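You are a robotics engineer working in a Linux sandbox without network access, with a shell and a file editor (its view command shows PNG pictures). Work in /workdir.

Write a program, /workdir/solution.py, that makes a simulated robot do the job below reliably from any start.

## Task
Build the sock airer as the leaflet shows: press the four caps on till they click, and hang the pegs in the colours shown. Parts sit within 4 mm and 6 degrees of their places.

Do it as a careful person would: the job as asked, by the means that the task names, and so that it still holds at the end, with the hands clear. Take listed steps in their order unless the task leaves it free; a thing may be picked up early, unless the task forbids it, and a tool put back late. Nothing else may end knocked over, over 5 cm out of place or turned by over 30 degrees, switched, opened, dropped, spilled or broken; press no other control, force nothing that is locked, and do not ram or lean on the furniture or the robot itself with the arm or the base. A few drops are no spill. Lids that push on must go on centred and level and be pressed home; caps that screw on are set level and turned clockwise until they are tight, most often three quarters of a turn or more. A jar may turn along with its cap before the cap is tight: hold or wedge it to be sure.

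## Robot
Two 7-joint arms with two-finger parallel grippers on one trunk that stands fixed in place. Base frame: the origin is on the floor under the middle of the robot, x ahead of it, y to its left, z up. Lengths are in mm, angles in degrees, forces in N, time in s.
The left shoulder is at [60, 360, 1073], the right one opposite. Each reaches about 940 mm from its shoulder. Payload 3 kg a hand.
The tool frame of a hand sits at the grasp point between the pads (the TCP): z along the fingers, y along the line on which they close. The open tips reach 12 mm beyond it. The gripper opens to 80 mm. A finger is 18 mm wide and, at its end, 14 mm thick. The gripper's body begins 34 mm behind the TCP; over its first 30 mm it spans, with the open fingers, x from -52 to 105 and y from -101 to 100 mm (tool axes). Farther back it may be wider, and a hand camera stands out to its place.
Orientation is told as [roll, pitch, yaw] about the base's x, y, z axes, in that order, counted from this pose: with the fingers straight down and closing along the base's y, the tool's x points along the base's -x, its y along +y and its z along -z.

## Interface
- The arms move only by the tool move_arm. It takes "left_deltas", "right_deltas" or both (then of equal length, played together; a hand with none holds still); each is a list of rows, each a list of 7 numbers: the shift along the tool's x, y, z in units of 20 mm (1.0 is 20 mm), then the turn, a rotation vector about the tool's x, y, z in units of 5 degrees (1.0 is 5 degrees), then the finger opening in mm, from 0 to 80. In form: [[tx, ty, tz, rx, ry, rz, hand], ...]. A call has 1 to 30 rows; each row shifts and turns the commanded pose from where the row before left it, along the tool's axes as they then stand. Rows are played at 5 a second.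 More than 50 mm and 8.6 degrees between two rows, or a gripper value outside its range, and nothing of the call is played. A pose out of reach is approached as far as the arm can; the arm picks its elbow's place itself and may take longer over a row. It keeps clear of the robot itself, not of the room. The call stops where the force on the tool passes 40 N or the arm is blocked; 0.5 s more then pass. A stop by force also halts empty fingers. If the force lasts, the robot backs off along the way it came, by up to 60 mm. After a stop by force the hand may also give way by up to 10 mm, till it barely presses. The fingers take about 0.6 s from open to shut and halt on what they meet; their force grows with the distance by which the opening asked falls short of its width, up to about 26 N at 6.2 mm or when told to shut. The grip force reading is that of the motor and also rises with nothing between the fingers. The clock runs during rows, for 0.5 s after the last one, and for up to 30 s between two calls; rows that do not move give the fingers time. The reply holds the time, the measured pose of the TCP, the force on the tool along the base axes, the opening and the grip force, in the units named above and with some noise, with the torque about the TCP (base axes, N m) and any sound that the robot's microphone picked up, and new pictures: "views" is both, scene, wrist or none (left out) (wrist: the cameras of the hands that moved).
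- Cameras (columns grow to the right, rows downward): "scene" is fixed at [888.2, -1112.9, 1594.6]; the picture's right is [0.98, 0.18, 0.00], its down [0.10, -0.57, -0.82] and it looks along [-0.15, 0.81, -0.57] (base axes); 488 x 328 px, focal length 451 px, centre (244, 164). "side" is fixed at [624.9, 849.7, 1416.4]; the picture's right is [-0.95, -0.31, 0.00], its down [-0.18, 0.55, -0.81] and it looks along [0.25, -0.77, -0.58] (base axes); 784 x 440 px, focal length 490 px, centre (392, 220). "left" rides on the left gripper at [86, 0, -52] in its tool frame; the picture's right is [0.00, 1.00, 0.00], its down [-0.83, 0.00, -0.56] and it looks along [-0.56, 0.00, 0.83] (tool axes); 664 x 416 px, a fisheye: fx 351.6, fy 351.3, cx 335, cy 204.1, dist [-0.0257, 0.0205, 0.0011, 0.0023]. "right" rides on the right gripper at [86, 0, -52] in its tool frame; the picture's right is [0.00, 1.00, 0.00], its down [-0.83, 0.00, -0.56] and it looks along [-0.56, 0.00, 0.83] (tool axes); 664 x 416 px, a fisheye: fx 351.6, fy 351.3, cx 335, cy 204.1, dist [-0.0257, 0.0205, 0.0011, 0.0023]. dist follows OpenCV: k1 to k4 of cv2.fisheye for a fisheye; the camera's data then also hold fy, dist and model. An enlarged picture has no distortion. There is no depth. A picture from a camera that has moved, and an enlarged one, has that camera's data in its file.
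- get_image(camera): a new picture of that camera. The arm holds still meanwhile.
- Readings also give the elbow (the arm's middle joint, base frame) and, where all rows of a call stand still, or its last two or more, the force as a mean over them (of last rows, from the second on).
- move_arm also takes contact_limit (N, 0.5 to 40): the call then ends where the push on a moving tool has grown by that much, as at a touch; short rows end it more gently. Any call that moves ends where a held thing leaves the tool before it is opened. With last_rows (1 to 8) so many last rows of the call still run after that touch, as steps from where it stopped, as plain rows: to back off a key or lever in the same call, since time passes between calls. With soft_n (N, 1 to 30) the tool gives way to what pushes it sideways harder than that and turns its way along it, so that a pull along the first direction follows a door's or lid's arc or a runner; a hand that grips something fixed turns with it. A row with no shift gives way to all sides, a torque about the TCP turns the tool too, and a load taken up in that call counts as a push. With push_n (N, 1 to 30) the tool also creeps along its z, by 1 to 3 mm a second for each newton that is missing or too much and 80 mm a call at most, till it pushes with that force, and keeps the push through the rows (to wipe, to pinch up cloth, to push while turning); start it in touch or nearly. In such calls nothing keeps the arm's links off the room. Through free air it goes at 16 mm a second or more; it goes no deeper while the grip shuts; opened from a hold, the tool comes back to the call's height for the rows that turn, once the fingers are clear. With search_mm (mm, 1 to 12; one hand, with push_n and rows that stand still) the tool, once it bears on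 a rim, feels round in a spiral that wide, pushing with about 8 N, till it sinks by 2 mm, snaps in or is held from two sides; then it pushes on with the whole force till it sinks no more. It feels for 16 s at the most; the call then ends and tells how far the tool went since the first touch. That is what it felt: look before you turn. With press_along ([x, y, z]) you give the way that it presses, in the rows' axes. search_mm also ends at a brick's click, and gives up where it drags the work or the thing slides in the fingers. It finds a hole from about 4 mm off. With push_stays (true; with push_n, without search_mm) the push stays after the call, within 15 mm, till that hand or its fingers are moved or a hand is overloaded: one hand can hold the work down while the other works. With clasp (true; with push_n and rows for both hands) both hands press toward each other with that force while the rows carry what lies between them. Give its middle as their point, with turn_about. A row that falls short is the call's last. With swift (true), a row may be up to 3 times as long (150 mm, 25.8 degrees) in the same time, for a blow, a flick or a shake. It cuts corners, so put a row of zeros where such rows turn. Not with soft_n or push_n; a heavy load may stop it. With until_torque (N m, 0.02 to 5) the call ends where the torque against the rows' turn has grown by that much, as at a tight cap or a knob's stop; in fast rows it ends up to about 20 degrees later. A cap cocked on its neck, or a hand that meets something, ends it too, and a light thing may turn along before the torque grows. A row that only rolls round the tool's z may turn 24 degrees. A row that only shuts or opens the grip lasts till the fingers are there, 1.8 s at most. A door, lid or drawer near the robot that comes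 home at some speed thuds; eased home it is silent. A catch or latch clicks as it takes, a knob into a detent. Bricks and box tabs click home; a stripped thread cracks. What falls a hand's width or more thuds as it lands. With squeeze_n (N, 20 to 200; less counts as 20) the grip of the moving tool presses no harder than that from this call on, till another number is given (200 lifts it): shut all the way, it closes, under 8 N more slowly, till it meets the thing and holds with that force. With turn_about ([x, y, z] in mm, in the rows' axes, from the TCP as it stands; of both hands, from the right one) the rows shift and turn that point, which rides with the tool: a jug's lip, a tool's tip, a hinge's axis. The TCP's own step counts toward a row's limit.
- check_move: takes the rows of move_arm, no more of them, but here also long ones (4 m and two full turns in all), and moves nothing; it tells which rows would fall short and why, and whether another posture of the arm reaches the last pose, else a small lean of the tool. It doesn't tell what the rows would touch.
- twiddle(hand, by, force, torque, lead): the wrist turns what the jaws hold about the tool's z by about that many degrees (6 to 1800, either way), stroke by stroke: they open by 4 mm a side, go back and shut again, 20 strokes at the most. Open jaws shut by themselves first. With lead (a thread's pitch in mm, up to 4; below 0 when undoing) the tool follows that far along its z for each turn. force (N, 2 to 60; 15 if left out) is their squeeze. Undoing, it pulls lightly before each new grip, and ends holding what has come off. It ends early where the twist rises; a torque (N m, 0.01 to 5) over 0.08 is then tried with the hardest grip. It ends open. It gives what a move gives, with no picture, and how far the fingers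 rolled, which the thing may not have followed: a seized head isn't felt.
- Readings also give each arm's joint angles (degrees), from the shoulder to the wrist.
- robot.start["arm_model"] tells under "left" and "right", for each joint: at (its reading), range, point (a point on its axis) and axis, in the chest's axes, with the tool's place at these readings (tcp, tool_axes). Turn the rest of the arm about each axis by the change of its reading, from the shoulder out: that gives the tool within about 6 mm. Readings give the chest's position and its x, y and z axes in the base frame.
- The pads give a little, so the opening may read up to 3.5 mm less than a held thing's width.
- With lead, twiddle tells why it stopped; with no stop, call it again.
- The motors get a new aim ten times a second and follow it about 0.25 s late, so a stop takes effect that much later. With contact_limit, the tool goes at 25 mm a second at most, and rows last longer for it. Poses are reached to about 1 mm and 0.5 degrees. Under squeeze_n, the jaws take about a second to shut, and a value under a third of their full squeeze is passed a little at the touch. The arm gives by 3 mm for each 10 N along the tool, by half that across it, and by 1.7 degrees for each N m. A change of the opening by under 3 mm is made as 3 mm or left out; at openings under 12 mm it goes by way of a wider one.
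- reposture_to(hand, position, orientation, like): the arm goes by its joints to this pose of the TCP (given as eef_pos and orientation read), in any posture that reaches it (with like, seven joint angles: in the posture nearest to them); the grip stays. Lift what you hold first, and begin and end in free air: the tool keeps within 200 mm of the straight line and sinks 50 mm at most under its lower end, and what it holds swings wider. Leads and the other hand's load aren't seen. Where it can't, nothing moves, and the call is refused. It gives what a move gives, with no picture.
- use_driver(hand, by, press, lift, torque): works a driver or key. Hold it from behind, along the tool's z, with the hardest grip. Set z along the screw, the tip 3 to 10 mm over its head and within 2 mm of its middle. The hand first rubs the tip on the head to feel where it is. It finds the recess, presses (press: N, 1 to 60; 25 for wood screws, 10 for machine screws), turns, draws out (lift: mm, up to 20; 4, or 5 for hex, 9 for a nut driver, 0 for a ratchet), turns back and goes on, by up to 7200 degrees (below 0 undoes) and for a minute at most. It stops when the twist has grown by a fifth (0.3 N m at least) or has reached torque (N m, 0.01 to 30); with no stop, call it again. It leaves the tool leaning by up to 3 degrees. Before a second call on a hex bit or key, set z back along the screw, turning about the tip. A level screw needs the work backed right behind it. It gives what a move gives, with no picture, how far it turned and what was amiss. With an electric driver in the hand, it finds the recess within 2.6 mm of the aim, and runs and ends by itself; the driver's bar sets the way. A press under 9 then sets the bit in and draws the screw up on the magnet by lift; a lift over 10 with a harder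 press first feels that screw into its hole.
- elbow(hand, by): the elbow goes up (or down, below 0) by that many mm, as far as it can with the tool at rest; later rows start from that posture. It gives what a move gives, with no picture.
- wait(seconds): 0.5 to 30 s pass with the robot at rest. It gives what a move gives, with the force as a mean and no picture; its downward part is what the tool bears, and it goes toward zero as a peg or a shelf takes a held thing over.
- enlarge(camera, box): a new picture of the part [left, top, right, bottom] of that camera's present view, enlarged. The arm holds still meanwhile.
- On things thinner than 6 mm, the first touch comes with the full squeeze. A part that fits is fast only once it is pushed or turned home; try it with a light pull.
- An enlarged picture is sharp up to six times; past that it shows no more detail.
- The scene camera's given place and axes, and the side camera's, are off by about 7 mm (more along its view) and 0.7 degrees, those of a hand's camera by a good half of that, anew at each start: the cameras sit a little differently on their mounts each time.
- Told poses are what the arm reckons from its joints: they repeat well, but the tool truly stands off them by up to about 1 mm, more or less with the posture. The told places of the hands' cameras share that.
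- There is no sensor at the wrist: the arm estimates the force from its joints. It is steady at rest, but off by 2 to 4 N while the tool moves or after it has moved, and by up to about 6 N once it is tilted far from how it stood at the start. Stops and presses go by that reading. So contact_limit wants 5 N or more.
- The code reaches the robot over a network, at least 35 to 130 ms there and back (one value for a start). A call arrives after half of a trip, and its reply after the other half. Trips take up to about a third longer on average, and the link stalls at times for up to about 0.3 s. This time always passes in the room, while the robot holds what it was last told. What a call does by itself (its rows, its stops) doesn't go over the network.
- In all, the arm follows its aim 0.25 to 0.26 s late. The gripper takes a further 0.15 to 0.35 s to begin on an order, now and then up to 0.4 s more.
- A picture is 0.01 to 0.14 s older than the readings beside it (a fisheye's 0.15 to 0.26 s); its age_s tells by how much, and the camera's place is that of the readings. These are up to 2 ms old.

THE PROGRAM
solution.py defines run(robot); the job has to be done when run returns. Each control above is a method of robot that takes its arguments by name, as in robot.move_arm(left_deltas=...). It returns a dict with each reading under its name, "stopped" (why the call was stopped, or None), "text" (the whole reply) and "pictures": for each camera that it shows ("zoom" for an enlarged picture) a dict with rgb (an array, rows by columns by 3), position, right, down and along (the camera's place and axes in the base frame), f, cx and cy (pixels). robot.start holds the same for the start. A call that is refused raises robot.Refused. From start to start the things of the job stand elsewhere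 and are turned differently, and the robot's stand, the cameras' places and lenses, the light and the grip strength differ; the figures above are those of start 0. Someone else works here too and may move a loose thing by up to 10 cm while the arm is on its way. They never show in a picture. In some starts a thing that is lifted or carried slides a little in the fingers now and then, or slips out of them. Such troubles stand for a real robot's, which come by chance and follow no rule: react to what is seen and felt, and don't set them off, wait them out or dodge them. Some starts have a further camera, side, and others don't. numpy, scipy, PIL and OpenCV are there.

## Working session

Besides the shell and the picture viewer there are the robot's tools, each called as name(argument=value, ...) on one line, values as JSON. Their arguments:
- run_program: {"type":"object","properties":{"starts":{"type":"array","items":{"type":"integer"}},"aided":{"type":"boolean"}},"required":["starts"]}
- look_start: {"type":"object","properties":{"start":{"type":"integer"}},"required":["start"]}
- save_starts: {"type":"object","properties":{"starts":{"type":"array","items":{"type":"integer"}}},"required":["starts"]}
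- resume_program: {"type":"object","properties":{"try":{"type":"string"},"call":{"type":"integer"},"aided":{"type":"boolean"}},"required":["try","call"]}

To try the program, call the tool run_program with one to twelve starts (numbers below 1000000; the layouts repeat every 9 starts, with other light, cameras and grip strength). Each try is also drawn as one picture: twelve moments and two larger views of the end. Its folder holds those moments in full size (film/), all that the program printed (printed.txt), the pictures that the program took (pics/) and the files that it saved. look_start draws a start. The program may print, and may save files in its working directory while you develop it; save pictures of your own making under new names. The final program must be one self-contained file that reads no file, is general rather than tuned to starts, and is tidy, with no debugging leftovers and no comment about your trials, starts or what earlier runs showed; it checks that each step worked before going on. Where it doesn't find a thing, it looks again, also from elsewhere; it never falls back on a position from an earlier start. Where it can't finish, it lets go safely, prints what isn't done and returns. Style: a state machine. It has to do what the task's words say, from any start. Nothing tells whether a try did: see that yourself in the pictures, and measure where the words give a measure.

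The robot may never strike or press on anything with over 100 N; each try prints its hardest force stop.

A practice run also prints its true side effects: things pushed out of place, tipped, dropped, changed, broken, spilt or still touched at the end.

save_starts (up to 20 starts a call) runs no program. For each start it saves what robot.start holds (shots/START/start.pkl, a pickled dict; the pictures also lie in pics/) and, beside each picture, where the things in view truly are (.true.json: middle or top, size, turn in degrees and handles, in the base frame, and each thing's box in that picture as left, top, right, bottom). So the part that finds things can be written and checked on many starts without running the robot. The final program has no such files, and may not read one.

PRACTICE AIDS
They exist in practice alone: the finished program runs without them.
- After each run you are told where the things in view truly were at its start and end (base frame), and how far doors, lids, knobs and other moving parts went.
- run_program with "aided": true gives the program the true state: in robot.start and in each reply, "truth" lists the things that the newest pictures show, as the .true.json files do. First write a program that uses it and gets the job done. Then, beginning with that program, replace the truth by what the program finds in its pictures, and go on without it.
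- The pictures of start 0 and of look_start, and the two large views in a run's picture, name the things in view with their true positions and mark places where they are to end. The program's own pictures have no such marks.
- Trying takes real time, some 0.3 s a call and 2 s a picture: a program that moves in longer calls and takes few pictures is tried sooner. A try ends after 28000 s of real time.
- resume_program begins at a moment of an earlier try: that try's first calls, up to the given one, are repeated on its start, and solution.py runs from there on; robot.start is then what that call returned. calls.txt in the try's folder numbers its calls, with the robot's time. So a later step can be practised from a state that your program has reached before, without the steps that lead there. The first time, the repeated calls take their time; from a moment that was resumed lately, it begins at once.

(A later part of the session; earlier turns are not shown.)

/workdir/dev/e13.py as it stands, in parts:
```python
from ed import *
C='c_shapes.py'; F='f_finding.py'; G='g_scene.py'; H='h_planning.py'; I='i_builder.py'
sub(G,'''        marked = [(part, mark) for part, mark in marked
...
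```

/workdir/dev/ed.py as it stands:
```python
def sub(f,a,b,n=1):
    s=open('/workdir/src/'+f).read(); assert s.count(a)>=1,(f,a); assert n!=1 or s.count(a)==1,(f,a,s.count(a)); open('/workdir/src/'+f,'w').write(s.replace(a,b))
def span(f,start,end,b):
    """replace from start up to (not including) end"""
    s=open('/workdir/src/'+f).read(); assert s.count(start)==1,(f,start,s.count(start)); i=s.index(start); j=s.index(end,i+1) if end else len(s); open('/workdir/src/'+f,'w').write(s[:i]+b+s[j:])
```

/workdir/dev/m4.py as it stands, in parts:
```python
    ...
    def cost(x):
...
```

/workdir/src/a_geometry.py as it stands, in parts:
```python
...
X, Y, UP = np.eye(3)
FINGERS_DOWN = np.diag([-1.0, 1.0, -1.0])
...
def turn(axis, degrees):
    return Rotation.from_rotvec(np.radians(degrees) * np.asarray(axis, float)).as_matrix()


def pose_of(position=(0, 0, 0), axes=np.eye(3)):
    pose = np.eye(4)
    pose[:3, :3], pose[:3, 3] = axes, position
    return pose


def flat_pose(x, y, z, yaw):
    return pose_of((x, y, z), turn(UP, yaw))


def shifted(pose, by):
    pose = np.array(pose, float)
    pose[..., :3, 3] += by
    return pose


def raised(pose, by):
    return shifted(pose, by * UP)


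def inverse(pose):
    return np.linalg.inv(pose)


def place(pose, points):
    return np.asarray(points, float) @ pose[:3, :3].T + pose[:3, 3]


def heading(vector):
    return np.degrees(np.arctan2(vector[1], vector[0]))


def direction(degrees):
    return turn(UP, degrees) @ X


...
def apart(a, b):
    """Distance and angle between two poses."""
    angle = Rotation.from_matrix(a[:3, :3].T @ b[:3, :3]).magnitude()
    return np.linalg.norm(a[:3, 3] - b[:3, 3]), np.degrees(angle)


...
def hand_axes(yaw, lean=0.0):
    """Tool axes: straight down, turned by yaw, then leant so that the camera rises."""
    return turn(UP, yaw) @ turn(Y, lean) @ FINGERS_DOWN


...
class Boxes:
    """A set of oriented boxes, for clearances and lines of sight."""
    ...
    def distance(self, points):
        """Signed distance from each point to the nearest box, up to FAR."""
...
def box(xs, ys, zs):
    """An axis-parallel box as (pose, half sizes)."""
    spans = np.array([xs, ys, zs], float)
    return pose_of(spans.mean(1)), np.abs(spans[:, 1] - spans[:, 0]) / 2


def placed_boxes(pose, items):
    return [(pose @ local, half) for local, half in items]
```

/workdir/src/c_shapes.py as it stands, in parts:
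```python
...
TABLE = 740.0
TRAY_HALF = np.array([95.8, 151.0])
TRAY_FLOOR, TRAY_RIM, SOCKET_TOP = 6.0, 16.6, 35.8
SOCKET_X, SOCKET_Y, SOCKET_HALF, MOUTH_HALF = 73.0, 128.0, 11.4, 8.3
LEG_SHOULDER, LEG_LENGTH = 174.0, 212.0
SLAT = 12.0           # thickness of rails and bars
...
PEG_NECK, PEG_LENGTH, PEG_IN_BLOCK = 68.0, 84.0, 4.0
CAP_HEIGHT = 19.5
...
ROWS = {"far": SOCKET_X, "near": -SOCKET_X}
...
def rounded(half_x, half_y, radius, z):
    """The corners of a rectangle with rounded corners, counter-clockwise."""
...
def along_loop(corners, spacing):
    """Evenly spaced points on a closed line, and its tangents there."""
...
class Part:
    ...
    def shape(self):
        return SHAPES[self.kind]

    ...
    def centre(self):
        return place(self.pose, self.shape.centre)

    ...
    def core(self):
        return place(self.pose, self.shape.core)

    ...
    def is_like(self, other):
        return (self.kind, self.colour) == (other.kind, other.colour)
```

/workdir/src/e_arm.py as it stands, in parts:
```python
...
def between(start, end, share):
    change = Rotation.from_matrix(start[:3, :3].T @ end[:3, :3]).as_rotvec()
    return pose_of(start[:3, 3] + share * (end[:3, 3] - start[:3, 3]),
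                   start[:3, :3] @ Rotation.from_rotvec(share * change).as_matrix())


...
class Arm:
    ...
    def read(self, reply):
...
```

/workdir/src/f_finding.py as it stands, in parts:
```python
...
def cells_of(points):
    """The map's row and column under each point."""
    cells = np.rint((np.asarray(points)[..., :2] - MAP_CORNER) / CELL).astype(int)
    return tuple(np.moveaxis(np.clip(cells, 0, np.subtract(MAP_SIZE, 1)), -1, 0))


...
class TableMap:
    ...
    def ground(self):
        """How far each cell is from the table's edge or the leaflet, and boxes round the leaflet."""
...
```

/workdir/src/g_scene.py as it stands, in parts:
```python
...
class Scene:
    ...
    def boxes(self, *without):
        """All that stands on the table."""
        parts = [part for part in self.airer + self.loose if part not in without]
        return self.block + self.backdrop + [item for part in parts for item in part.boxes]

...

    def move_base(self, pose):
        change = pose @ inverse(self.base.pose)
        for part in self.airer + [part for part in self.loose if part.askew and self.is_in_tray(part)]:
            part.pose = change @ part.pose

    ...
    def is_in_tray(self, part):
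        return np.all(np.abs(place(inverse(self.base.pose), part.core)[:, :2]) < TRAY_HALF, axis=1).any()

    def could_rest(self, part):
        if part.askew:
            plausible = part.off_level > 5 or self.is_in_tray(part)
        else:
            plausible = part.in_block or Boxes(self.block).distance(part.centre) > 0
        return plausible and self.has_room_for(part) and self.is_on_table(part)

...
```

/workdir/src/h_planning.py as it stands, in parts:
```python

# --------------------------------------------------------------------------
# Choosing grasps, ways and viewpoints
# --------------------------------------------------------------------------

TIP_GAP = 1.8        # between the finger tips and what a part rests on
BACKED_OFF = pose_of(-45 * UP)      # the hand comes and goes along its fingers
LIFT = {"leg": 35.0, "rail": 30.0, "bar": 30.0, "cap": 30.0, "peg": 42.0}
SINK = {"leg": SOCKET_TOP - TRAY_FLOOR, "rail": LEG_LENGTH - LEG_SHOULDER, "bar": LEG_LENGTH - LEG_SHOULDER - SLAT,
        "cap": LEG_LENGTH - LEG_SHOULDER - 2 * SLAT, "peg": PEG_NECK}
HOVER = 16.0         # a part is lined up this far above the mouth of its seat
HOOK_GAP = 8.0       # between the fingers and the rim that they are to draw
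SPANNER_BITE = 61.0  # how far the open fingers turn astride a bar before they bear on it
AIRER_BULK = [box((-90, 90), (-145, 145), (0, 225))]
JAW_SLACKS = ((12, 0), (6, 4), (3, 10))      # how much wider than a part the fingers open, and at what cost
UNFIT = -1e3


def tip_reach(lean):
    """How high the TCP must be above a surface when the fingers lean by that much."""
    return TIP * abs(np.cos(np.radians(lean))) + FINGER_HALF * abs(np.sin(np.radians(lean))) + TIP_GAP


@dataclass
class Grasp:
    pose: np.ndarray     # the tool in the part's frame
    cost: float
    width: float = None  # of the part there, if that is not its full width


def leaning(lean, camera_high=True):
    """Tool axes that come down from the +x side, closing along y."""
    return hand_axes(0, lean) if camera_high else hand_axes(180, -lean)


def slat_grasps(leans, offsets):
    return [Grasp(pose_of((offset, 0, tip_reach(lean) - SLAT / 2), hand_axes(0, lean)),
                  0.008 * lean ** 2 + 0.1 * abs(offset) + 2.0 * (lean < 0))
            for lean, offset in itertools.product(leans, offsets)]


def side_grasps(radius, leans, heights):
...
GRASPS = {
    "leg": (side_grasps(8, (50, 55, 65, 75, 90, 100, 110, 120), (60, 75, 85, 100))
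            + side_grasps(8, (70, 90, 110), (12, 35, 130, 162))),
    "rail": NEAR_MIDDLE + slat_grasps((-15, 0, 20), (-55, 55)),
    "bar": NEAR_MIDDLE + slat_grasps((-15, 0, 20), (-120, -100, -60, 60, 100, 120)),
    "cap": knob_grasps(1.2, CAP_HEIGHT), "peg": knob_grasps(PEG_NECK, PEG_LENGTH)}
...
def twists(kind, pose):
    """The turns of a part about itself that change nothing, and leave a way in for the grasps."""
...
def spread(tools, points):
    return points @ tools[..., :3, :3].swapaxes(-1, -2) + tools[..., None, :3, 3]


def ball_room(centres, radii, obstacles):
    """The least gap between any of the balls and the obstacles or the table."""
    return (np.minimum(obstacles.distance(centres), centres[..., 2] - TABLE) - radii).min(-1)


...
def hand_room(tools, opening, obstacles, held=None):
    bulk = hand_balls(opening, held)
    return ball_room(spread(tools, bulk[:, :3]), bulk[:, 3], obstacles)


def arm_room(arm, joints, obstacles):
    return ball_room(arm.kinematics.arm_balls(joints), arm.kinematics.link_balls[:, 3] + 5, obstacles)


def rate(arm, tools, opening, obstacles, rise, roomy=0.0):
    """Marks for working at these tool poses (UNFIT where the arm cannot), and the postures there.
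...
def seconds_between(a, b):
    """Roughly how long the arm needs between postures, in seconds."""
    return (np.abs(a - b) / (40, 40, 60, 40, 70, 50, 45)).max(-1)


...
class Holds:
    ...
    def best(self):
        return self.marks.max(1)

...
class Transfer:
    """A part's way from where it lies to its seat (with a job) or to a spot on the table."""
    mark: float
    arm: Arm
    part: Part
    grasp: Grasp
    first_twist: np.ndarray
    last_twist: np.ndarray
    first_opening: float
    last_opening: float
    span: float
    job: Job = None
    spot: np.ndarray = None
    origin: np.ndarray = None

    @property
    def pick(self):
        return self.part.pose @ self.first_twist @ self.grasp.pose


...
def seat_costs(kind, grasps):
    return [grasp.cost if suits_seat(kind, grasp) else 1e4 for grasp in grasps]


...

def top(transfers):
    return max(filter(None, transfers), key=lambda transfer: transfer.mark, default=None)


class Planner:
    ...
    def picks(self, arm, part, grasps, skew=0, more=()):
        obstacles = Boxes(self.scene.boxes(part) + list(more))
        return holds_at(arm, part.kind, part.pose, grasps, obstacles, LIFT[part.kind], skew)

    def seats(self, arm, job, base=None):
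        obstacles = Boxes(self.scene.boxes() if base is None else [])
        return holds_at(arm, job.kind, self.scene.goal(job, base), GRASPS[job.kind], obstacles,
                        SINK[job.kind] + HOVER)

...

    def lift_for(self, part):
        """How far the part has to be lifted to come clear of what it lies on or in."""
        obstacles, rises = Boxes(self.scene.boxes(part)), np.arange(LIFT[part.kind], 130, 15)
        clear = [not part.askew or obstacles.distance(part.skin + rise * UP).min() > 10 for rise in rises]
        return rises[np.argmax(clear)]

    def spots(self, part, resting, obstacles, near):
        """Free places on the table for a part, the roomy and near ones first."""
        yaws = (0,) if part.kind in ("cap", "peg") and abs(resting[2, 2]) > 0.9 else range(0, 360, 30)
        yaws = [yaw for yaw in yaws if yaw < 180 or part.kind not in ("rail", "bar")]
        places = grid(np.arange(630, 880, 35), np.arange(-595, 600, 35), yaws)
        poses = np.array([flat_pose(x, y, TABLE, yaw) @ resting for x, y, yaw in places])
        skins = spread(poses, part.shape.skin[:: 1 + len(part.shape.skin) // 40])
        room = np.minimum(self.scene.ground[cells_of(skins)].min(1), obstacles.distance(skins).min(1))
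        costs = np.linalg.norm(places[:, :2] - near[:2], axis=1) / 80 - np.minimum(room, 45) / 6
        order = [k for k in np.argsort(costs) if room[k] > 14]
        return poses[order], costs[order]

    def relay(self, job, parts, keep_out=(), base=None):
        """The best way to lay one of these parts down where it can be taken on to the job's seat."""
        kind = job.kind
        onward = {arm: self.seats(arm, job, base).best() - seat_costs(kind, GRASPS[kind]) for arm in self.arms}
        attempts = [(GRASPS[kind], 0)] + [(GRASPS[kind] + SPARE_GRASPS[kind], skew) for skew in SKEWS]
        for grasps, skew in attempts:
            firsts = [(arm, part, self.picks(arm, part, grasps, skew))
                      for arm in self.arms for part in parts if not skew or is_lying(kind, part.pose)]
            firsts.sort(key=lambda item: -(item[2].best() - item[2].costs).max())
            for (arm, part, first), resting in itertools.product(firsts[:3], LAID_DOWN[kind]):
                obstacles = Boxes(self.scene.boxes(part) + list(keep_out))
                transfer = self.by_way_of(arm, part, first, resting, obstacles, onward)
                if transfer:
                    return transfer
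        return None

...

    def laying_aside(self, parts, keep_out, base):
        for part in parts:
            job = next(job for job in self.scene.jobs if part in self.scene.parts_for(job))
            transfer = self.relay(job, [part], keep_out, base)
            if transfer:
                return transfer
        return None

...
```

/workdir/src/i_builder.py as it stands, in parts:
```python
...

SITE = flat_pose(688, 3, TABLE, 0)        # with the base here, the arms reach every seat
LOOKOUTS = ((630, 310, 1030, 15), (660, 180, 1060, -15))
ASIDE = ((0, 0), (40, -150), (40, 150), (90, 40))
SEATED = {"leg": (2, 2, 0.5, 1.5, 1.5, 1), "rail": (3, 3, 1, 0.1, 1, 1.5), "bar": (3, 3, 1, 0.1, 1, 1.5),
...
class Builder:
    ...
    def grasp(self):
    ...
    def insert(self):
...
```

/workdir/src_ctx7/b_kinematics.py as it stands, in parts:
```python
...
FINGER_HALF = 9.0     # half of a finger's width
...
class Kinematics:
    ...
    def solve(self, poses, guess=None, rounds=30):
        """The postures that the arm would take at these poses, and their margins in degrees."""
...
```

View /workdir/runs/022_start1/film.png

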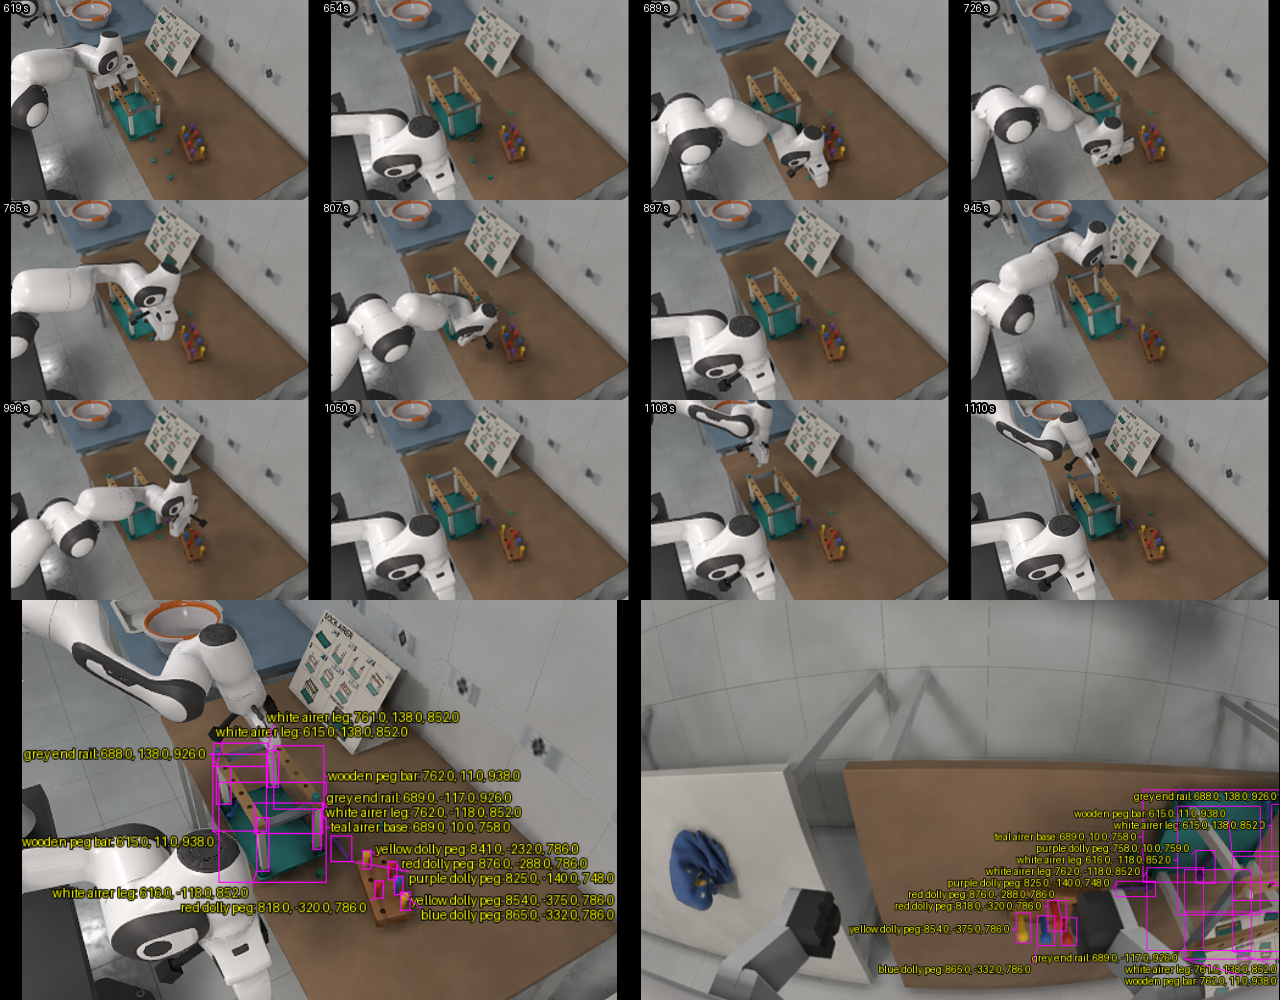

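```bash
cd /workdir; cp -r src src_ctx8a; cd dev; grep -n "source(" *.py | head -20; cat > /tmp/e1.py <<'EOF'
exec(open('/workdir/dev/ed.py').read())
# ---- planning: take the hauls out
span('h_planning.py', '@dataclass\nclass Haul:', 'def top(transfers)', '')
sub('h_planning.py', '''HOOK_GAP = 8.0       # between the fingers and the rim that they are to draw
SPANNER_BITE = 61.0  # how far the open fingers turn astride a bar before they bear on it
AIRER_BULK = [box((-90, 90), (-145, 145), (0, 225))]
''', '''SITE = flat_pose(688, 3, TABLE, 0)        # with the base here, the arms reach every seat
AIRER_BULK = placed_boxes(SITE, [box((-90, 90), (-145, 145), (0, 225))])
''')
span('h_planning.py', '    def laying_aside(self', None, '''    def laying_aside(self, parts, keep_out=()):
        """The way to lay the first of these parts that can be lifted on a free spot, or None."""
        transfers = (self.relay(self.scene.job_for(part), [part], [*keep_out, *AIRER_BULK], SITE)
                     for part in parts if self.lift_for(part))
        return next(filter(None, transfers), None)

    def caps_shut_in(self):
        """The caps that the built airer would leave no room to grasp."""
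        return [part for part in self.scene.loose if part.kind == "cap"
                and max(self.picks(arm, part, GRASPS["cap"], more=AIRER_BULK).marks.max() for arm in self.arms) < 24]
''')
span('h_planning.py', '    def lift_for(self', '    def spots(self', '''    def lift_for(self, part):
        """How far the part has to be lifted to come clear of what it lies on or in; 0 if it lies under something."""
        if not part.askew:
            return LIFT[part.kind]
        obstacles, rises = Boxes(self.scene.boxes(part)), np.arange(0, 260, 6)
        rooms = np.array([obstacles.distance(part.skin + rise * UP).min() for rise in rises])
        if rooms.min() < min(rooms[0], 0) - 3:
            return 0
        return rises[np.argmax((rooms > 10) & (rises >= LIFT[part.kind]))] or LIFT[part.kind]

''')
sub('h_planning.py', '''        onward = {arm: self.seats(arm, job, base).best() - seat_costs(kind, GRASPS[kind]) for arm in self.arms}
''', '''        onward = self.onward(job, base)
''')
sub('h_planning.py', '''    def relay(self, job, parts''', '''    def onward(self, job, base):
        """For each arm, the marks of the grasps at the job's seat."""
        return {arm: self.seats(arm, job, base).best() - seat_costs(job.kind, GRASPS[job.kind]) for arm in self.arms}

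    def relay(self, job, parts''')
sub('h_planning.py', '''    origin: np.ndarray = None
''', '''    origin: np.ndarray = None
    way_out: list = None     # from the pick to free air, if the part lies in a tight place
''')
sub('g_scene.py', '''    def move_base(self, pose):''', '''    def job_for(self, part):
        return next(job for job in self.jobs if part.is_like(job))

    @property
    def hung_pegs(self):
        return [part for part in self.fitted if part.kind == "peg"]

    def unhang(self, peg):
        """Counts a hung peg among the fallen parts, so that it is laid aside."""
        job = next(job for job in self.jobs if job.part is peg)
        job.part, job.done, peg.askew = None, False, True
        self.loose.append(peg)

    def move_base(self, pose):''')
open('/workdir/src/hh_hauling.py', 'w').write('''

# --------------------------------------------------------------------------
# Sliding the base along the table
# --------------------------------------------------------------------------

HOOK_GAP = 8.0           # between the fingers and the rim that they are to draw
SPANNER_BITE = 61.0      # how far the open fingers turn astride a bar before they bear on it
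SWING_RADIUS = 80.0      # the airer is turned on a curve, which keeps its corners on the table


@dataclass
class Haul:
    """A way to slide the base: the tool in its frame, before and while it bears on it."""
    clear: np.ndarray
    bearing: np.ndarray
    opening: float = 80.0
    shuts: bool = False
    arm: Arm = None
    site: np.ndarray = None


def rim_hauls(way):
    """The open fingers draw the base by the inside of a rim."""
    side = 90 * round(heading(way) / 90)
    reach = np.abs(direction(side)[:2]) @ TRAY_HALF - 3 - HOOK_GAP - FINGER_HALF
    tools = [flat_pose(0, 0, 0, side) @ pose_of((reach, 0, TRAY_FLOOR + tip_reach(lean) + 0.5), axes)
             for lean in (0, 10, 20, 30) for axes in (hand_axes(0, lean), hand_axes(180, -lean))]
    return [Haul(tool, shifted(tool, (HOOK_GAP + 2) * direction(side))) for tool in tools]


def rail_hauls(way):
    """The hand pushes the airer sideways by the rear rail, which it holds down so that nothing tips."""
    rail = (0, -np.sign(way[1]) * SOCKET_Y, TRAY_FLOOR + LEG_SHOULDER + SLAT / 2 + 9)
    tools = [pose_of(rail, hand_axes(yaw, lean)) for yaw in (0, 180) for lean in (0, 12, -12)]
    return [Haul(tool, tool, 44.0, shuts=True) for tool in tools]


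def spanner_hauls(angle):
    """The open fingers turn the airer by a bar, as a spanner would."""
    bite, height = np.sign(angle) * SPANNER_BITE, TRAY_FLOOR + LEG_SHOULDER + 1.5 * SLAT + 3
    return [Haul(*(pose_of((x, 0, height), hand_axes(yaw + share * bite)) for share in (0.65, 1)))
            for x in ROWS.values() for yaw in (90, -90)]


def slid(start, end, share):
    """A pose on the arc from one place of the base to another."""
    change = inverse(start) @ end
    angle = heading(change[:3, 0])
    chord = change[:3, 3] * share * np.sinc(share * angle / 360) / np.sinc(angle / 360)
    return start @ pose_of(turn(UP, (share - 1) * angle / 2) @ chord, turn(UP, share * angle))


def swung(pose, angle, side):
    pivot = pose_of(side * SWING_RADIUS * Y)
    return pose @ pivot @ flat_pose(0, 0, 0, angle) @ inverse(pivot)


class Hauler:
    """Plans the base's ways; a way is a list of the places where it stops."""

    def __init__(self, scene, arms):
        self.scene, self.arms = scene, arms

    def way_home(self):
        """To the site; an airer is swung square first, and then shifted sideways."""
        base = self.scene.base.pose
        yaw = heading(base[:3, 0])
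        if not self.scene.fitted:
            return [SITE] if np.abs(base - SITE)[:2, 3].max() > 14 or abs(yaw) > 6 else []
        way = [swung(base, -yaw, np.sign(yaw))] if abs(yaw) > 8 else []
        return way + [SITE] * int(abs([base, *way][-1][1, 3] - SITE[1, 3]) > 25)

    def ways_aside(self):
        """The clear ways to other places for the airer, each with what it costs."""
        base = self.scene.base.pose
        if abs(heading(base[:3, 0])) > 8:
            return []
        shifts = [[shifted(SITE, y * Y)] for y in range(-280, 281, 70) if abs(SITE[1, 3] + y - base[1, 3]) > 45]
        swings = [way + [swung([base, *way][-1], 90 * side, side)] for way in [[]] + shifts for side in (1, -1)]
        return [(len(way) + apart(way[-1], SITE)[0] / 300 + len(self.parts_in(way, 0)), way)
                for way in shifts + swings if self.is_clear(way)]

    def sweep(self, way, margin=12):
        stops = [self.scene.base.pose, *way]
        return [(raised(slid(start, end, share), 20), np.r_[TRAY_HALF + margin, 20])
                for start, end in zip(stops, way) for share in np.linspace(0, 1, 7)]

    def parts_in(self, way, margin=12):
        """The loose parts that the base would run into, the long bars last."""
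        sweep = Boxes(self.sweep(way, margin))
        parts = [part for part in self.scene.loose if sweep.distance(part.skin).min() < 0 and not self.scene.rides(part)]
        return sorted(parts, key=lambda part: part.kind == "bar")

    def is_clear(self, way):
        hx, hy = TRAY_HALF
        rims = spread(np.array([pose for pose, _ in self.sweep(way)]), along_loop(rounded(hx, hy, 11, 0), 20)[0])
        return Boxes(self.scene.block).distance(rims).min() > 12 and self.scene.ground[cells_of(rims)].min() > 0

    def haul(self, site):
        """The best way to take hold for the slide to the site, or None."""
        scene, base = self.scene, self.scene.base.pose
        change = inverse(base) @ site
        way, angle = change[:3, 3], heading(change[:3, 0])
        if not all(job.done for job in scene.jobs if job.kind == "bar"):
            hauls = rim_hauls(way) if abs(angle) < 45 or not scene.fitted else []
        elif abs(angle) > 8:
            hauls = spanner_hauls(angle)
        else:
            hauls, site = rail_hauls(way), pose_of(site[:3, 3], base[:3, :3])
        choices = []
        for arm, haul in itertools.product(self.arms, hauls):
            first, postures = rate(arm, [base @ haul.clear], haul.opening, Boxes(scene.boxes()), 60)
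            last, _ = rate(arm, [site @ haul.clear], haul.opening, Boxes(scene.boxes(*scene.airer)), 60)
            mark = first[0] + last[0] - seconds_between(postures[0], arm.joints)
            for share in np.linspace(0, 1, 5):
                if mark > UNFIT / 2:
                    postures, margins = arm.kinematics.solve([slid(base, site, share) @ haul.bearing], postures, 12)
                    mark += UNFIT * (margins[0] < 0)
            choices.append((mark, replace(haul, arm=arm, site=site)))
        mark, haul = max(choices, key=lambda choice: choice[0], default=(UNFIT, None))
        return haul if mark > UNFIT / 2 else None
''')
sub('g_scene.py', '''[part for part in self.loose if part.askew and self.is_in_tray(part)]:''', '''list(filter(self.rides, self.loose)):''')
sub('g_scene.py', '''    def could_rest(self, part):''', '''    def rides(self, part):
        return part.askew and self.is_in_tray(part)

    def could_rest(self, part):''')
open('/workdir/src/hi_fishing.py', 'w').write('''

# --------------------------------------------------------------------------
# Fishing a part out of a tight place
# --------------------------------------------------------------------------

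PALM = pose_of(-70 * UP)
JAW_OPENINGS = (44, 80)


@dataclass
class Pinches:
    """Tool poses from which the shutting jaws would gather up a part, and its poses once they have."""
    opening: float
    tools: np.ndarray
    gathered: np.ndarray
    costs: np.ndarray

    def only(self, which):
        return Pinches(self.opening, self.tools[which], self.gathered[which], self.costs[which])


def poses_of(positions, axes):
    poses = np.tile(np.eye(4), (len(positions), 1, 1))
    poses[:, :3, :3], poses[:, :3, 3] = axes, positions
    return poses


def random_pinches(part, opening, chance, count=4000):
    """The jaws may shut askew, off centre and high on the part, at a cost."""
    is_cap = part.kind == "cap"
    pose = pose_of(part.centre - CAP_HEIGHT / 2 * UP) if is_cap else part.pose @ twists(part.kind, part.pose)[0]
    spots = chance.choice(part.shape.centre[None] if is_cap else part.shape.core[2:-1], count)
    radii = np.where(is_cap | (part.kind == "peg") & (spots[:, 2] > PEG_NECK), 10, 6)
    skews, asides, shallows = chance.uniform((-1, -1, 0), 1, (count, 3)).T * [[55], [opening / 2 - 12], [1]]
    leans, points = chance.uniform(-28, 58, count), place(pose, spots)
    in_line = chance.uniform(0, 360, count) if is_cap else heading(pose[:3, part.shape.axis]) + chance.choice((0, 180), count)
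    axes = Rotation.from_euler("ZY", np.c_[in_line, leans], degrees=True).as_matrix() @ FINGERS_DOWN
    offsets = np.outer(tip_reach(leans) - radii * (1 - shallows ** 2), UP) - axes[:, :, 2] * (6, 6, 0)
    turns = Rotation.from_rotvec(np.outer(skews, UP), degrees=True).as_matrix()
    pushes = poses_of(points + asides[:, None] * (turns @ axes)[:, :, 1], turns) @ poses_of(-points, np.eye(3))
    costs = np.abs(skews) / 25 * (not is_cap) + np.abs(asides) / 12 + 3 * shallows ** 2
    return Pinches(opening, pushes @ poses_of(points + offsets, axes), pushes @ pose, costs)


class Angler:
    """Finds pinches on a part, and ways to them, among all that stands there but the ignored parts."""

    def __init__(self, scene, part, ignored=()):
        self.part, self.middle = part, scene.base.centre
        self.obstacles, self.others = Boxes(scene.boxes(*ignored)), Boxes(scene.boxes(part, *ignored))
        self.chance = np.random.default_rng()

    def pinches(self, opening):
        pinches = random_pinches(self.part, opening, self.chance)
        pinches = pinches.only(self.room(pinches.tools, opening, self.held(pinches)) > 0.8)
        for jaws in map(finger_balls, np.linspace(10, opening, 4)[:-1]):
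            pinches = pinches.only(ball_room(spread(pinches.tools, jaws[:, :3]), jaws[:, 3], self.others) > 0.5)
        return pinches

    def held(self, pinches):
        """Points along the part, in the tool's frame."""
        return spread(inverse(pinches.tools) @ pinches.gathered, self.part.shape.core)

    def room(self, tools, opening, held):
        return np.minimum(hand_room(tools, opening, self.obstacles), ball_room(spread(tools, held), 3, self.others))

    def reaches(self, arm, tools, guess=None):
        """Which of these poses the arm can take, and its postures there."""
        if not len(tools):
            return np.zeros(0, bool), np.zeros((0, 7))
        postures, margins = arm.kinematics.solve(tools, guess, 16 if guess is None else 4)
        return (margins > 0) & (arm_room(arm, postures, self.obstacles) > 0), postures

    def prospects(self, arms):
        """Each arm's pinches at each opening, with its postures and a measure of their worth; the best first."""
        found = []
        for pinches in map(self.pinches, JAW_OPENINGS):
            pinches = pinches.only(slice(300))
            for arm in arms:
                reached, postures = self.reaches(arm, pinches.tools)
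                if reached.any():
                    found.append((np.exp(-pinches.costs[reached]).sum(), arm, pinches.only(reached), postures[reached]))
        return sorted(found, key=lambda item: -item[0])

    def catch(self, arms):
        """An arm, a pinch, and the way from it out to free air; or None."""
        for _, arm, pinches, postures in self.prospects(arms):
            root, way = self.wriggle(arm, pinches, postures)
            if way:
                pinch = pinches.only([root])
                return arm, pinch, self.smoothed(way, pinch)
        return None

    def wriggle(self, arm, pinches, postures, rounds=90, brood=300):
        """Grows a tree of small steps from the pinches till one gets to where the hand can rise freely."""
        chance, opening, held = self.chance, pinches.opening, self.held(pinches)
        poses, roots, parents = pinches.tools, np.arange(len(held)), np.full(len(held), -1)
        rooms = self.room(poses, opening, held)
        for _ in range(rounds):
            palms = (poses @ PALM)[:, :3, 3]
            _, cells, crowds = np.unique(np.c_[palms // 15, poses[:, :2, 1] // 0.12], axis=0,
                                         return_inverse=True, return_counts=True)
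            outward = np.linalg.norm((palms - self.middle)[:, :2], axis=1)
            odds = np.exp(outward / 25 + np.minimum(rooms, 8) / 4 - pinches.costs[roots]) / crowds[cells.ravel()] ** 2
            picked = chance.choice(len(poses), brood, p=odds / odds.sum())
            turns = Rotation.from_rotvec(chance.uniform(-2.5, 2.5, (brood, 3)), degrees=True).as_matrix()
            steps = poses_of(chance.uniform(-8, 8, (brood, 3)) * chance.choice((0.4, 1), (brood, 1)), turns)
            new = poses[picked] @ PALM @ steps @ inverse(PALM)
            new_rooms = self.room(new, opening, held[roots[picked]])
            keep = np.flatnonzero(new_rooms > np.minimum(rooms[picked], 3))
            reached, new_postures = self.reaches(arm, new[keep], postures[picked[keep]])
            keep = keep[reached]
            free = len(poses) + np.flatnonzero(new_rooms[keep] > 15)
            poses, postures = np.vstack([poses, new[keep]]), np.vstack([postures, new_postures[reached]])
            rooms, roots, parents = np.r_[rooms, new_rooms[keep]], np.r_[roots, roots[picked[keep]]], np.r_[parents, picked[keep]]
            for rise in range(20, 260, 20):
                free = free[self.room(raised(poses[free], rise), opening, held[roots[free]]) > 15]
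            if len(free):
                chain = [min(free, key=lambda k: pinches.costs[roots[k]])]
                while parents[chain[0]] >= 0:
                    chain.insert(0, parents[chain[0]])
                return chain[0], list(poses[chain])
        return None, None

    def smoothed(self, way, pinch):
        for _, k in itertools.product(range(8), range(1, len(way) - 1)):
            middle = between(way[k - 1], way[k + 1], 0.5)
            before, after = self.room(np.array([way[k], middle]), pinch.opening, self.held(pinch))
            way[k] = middle if after >= min(before, 6) else way[k]
        return way
''')
EOF
python3 /tmp/e1.py; cat vt.py | head -20; head -30 ov.py
```

```text
kfit.py:2:exec(ld.source('c'))
ld.py:2:def source(upto='zzz'):
ld.py:5:    s=source()
mk.py:3:s=ld.source()+'\n\n'+open('/workdir/dev/dbg.py').read()
vt.py:2:exec(ld.source())
import ld,pickle,sys
exec(ld.source())
from show import sheet
np.set_printoptions(precision=2,suppress=True,linewidth=200)
def told(p): return pose_of(p['position'],Rotation.from_matrix(np.c_[p['right'],p['down'],p['along']]).as_matrix())
def epose(e): return pose_of(e[:3],Rotation.from_rotvec(np.radians(e[3:6])).as_matrix())
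def loadv(f,e=np.zeros(6),tone=(.2,-.25,4.3)):
    d=pickle.load(open(f,'rb')); h=d['cam']; st=d['state']
    tool=pose_of(st[h+'_eef_pos'],Rotation.from_euler('xyz',st[h+'_orientation'],degrees=True).as_matrix()@FINGERS_DOWN)
    cam=told(d['pic']); cam[:3,3]=place(tool,(86,0,-52))
    if isinstance(e,np.ndarray) and e.ndim==1:
        M=pose_of((86,0,-52),np.array([[0,1,0],[-.827,0,-.562],[-.562,0,.827]]).T); e=M@epose(e)@inverse(M)
    v=View(d['pic'],tool@e@inverse(tool)@cam,np.array(tone),placed_boxes(tool,hand_boxes(st[h+'_grip_width']))); v.tool=tool; v.state=st; v.opening=st[h+'_grip_width']
    return v
def draw(v,shape,pose,im=None,blockers=(),col=None,k=1):
    if im is None: im=cv2.resize(np.clip(255*(v.rgb[...,::-1]/255*1.3)**.8,0,255).astype(np.uint8),None,fx=k,fy=k,interpolation=cv2.INTER_CUBIC)
    P,n,c=edge_points(v,shape,pose,Boxes(v.hand+list(blockers)))
    for u,cc in zip(v.pixels(place(pose,P)),c): cv2.circle(im,tuple((((u+.5)*k-.5)*16).round().astype(int).tolist()),14,col or ((0,255,255) if cc else (0,0,255)),-1,cv2.LINE_AA,4)
    return im
FLAT=(10,10,.01,.01,.01,5)
"""ov.py run cols width n... : overlays of the fits in these pictures"""
exec(open('/workdir/dev/vt.py').read())
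import glob
def unpack(d):
    v=object.__new__(View); v.__dict__.update(d); v.rgb=cv2.imdecode(d['rgb'],1).astype(np.float32); return v
def rundir(r): return sorted(glob.glob('/workdir/runs/%s*'%r.replace('_','_start')))[0]
def fits(r):
    out=[]
    with open(rundir(r)+'/fits.pkl','rb') as f:
        while True:
            try: out.append(pickle.load(f))
            except EOFError: return out
def view(r,n): return unpack(pickle.load(open(rundir(r)+'/v%04d.pkl'%n,'rb')))
def truths(r):
    out={}
    with open(rundir(r)+'/truth.pkl','rb') as f:
        while True:
            try: n,t,T=pickle.load(f); out[n]=T
            except EOFError: return out
def shape_of(f): return SHAPES.get(f['kind'],PEG_ABOVE_BLOCK)
def again(r,f,v=None): return fit_shape([(v or view(r,f['n']),shape_of(f))],f['colour'],f['pose'],f['slack'],f['reach'],f['frame'],f['pivot'],f['blockers'])
def overlay(r,n,k=2):
    v=view(r,n); im=None; best={}
    for f in fits(r):
        if f['n']==n and f['fit'][1]>=best.get(f['kind'],{'fit':(0,-1)})['fit'][1]: best[f['kind']]=f
    for f in best.values(): im=draw(v,shape_of(f),f['fit'][0],im,f['blockers'],k=k)
    im=im[::-1,::-1].copy(); cv2.putText(im,'%d %s '%(n,f['state'])+' '.join('%s %.2f'%(a,f['fit'][1]) for a,f in best.items()),(10,40),0,1.3,(0,255,0),2)
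    return im
if __name__=='__main__':
    sheet([overlay(sys.argv[1],int(n)) for n in sys.argv[4:]],int(sys.argv[2]),int(sys.argv[3]))
```

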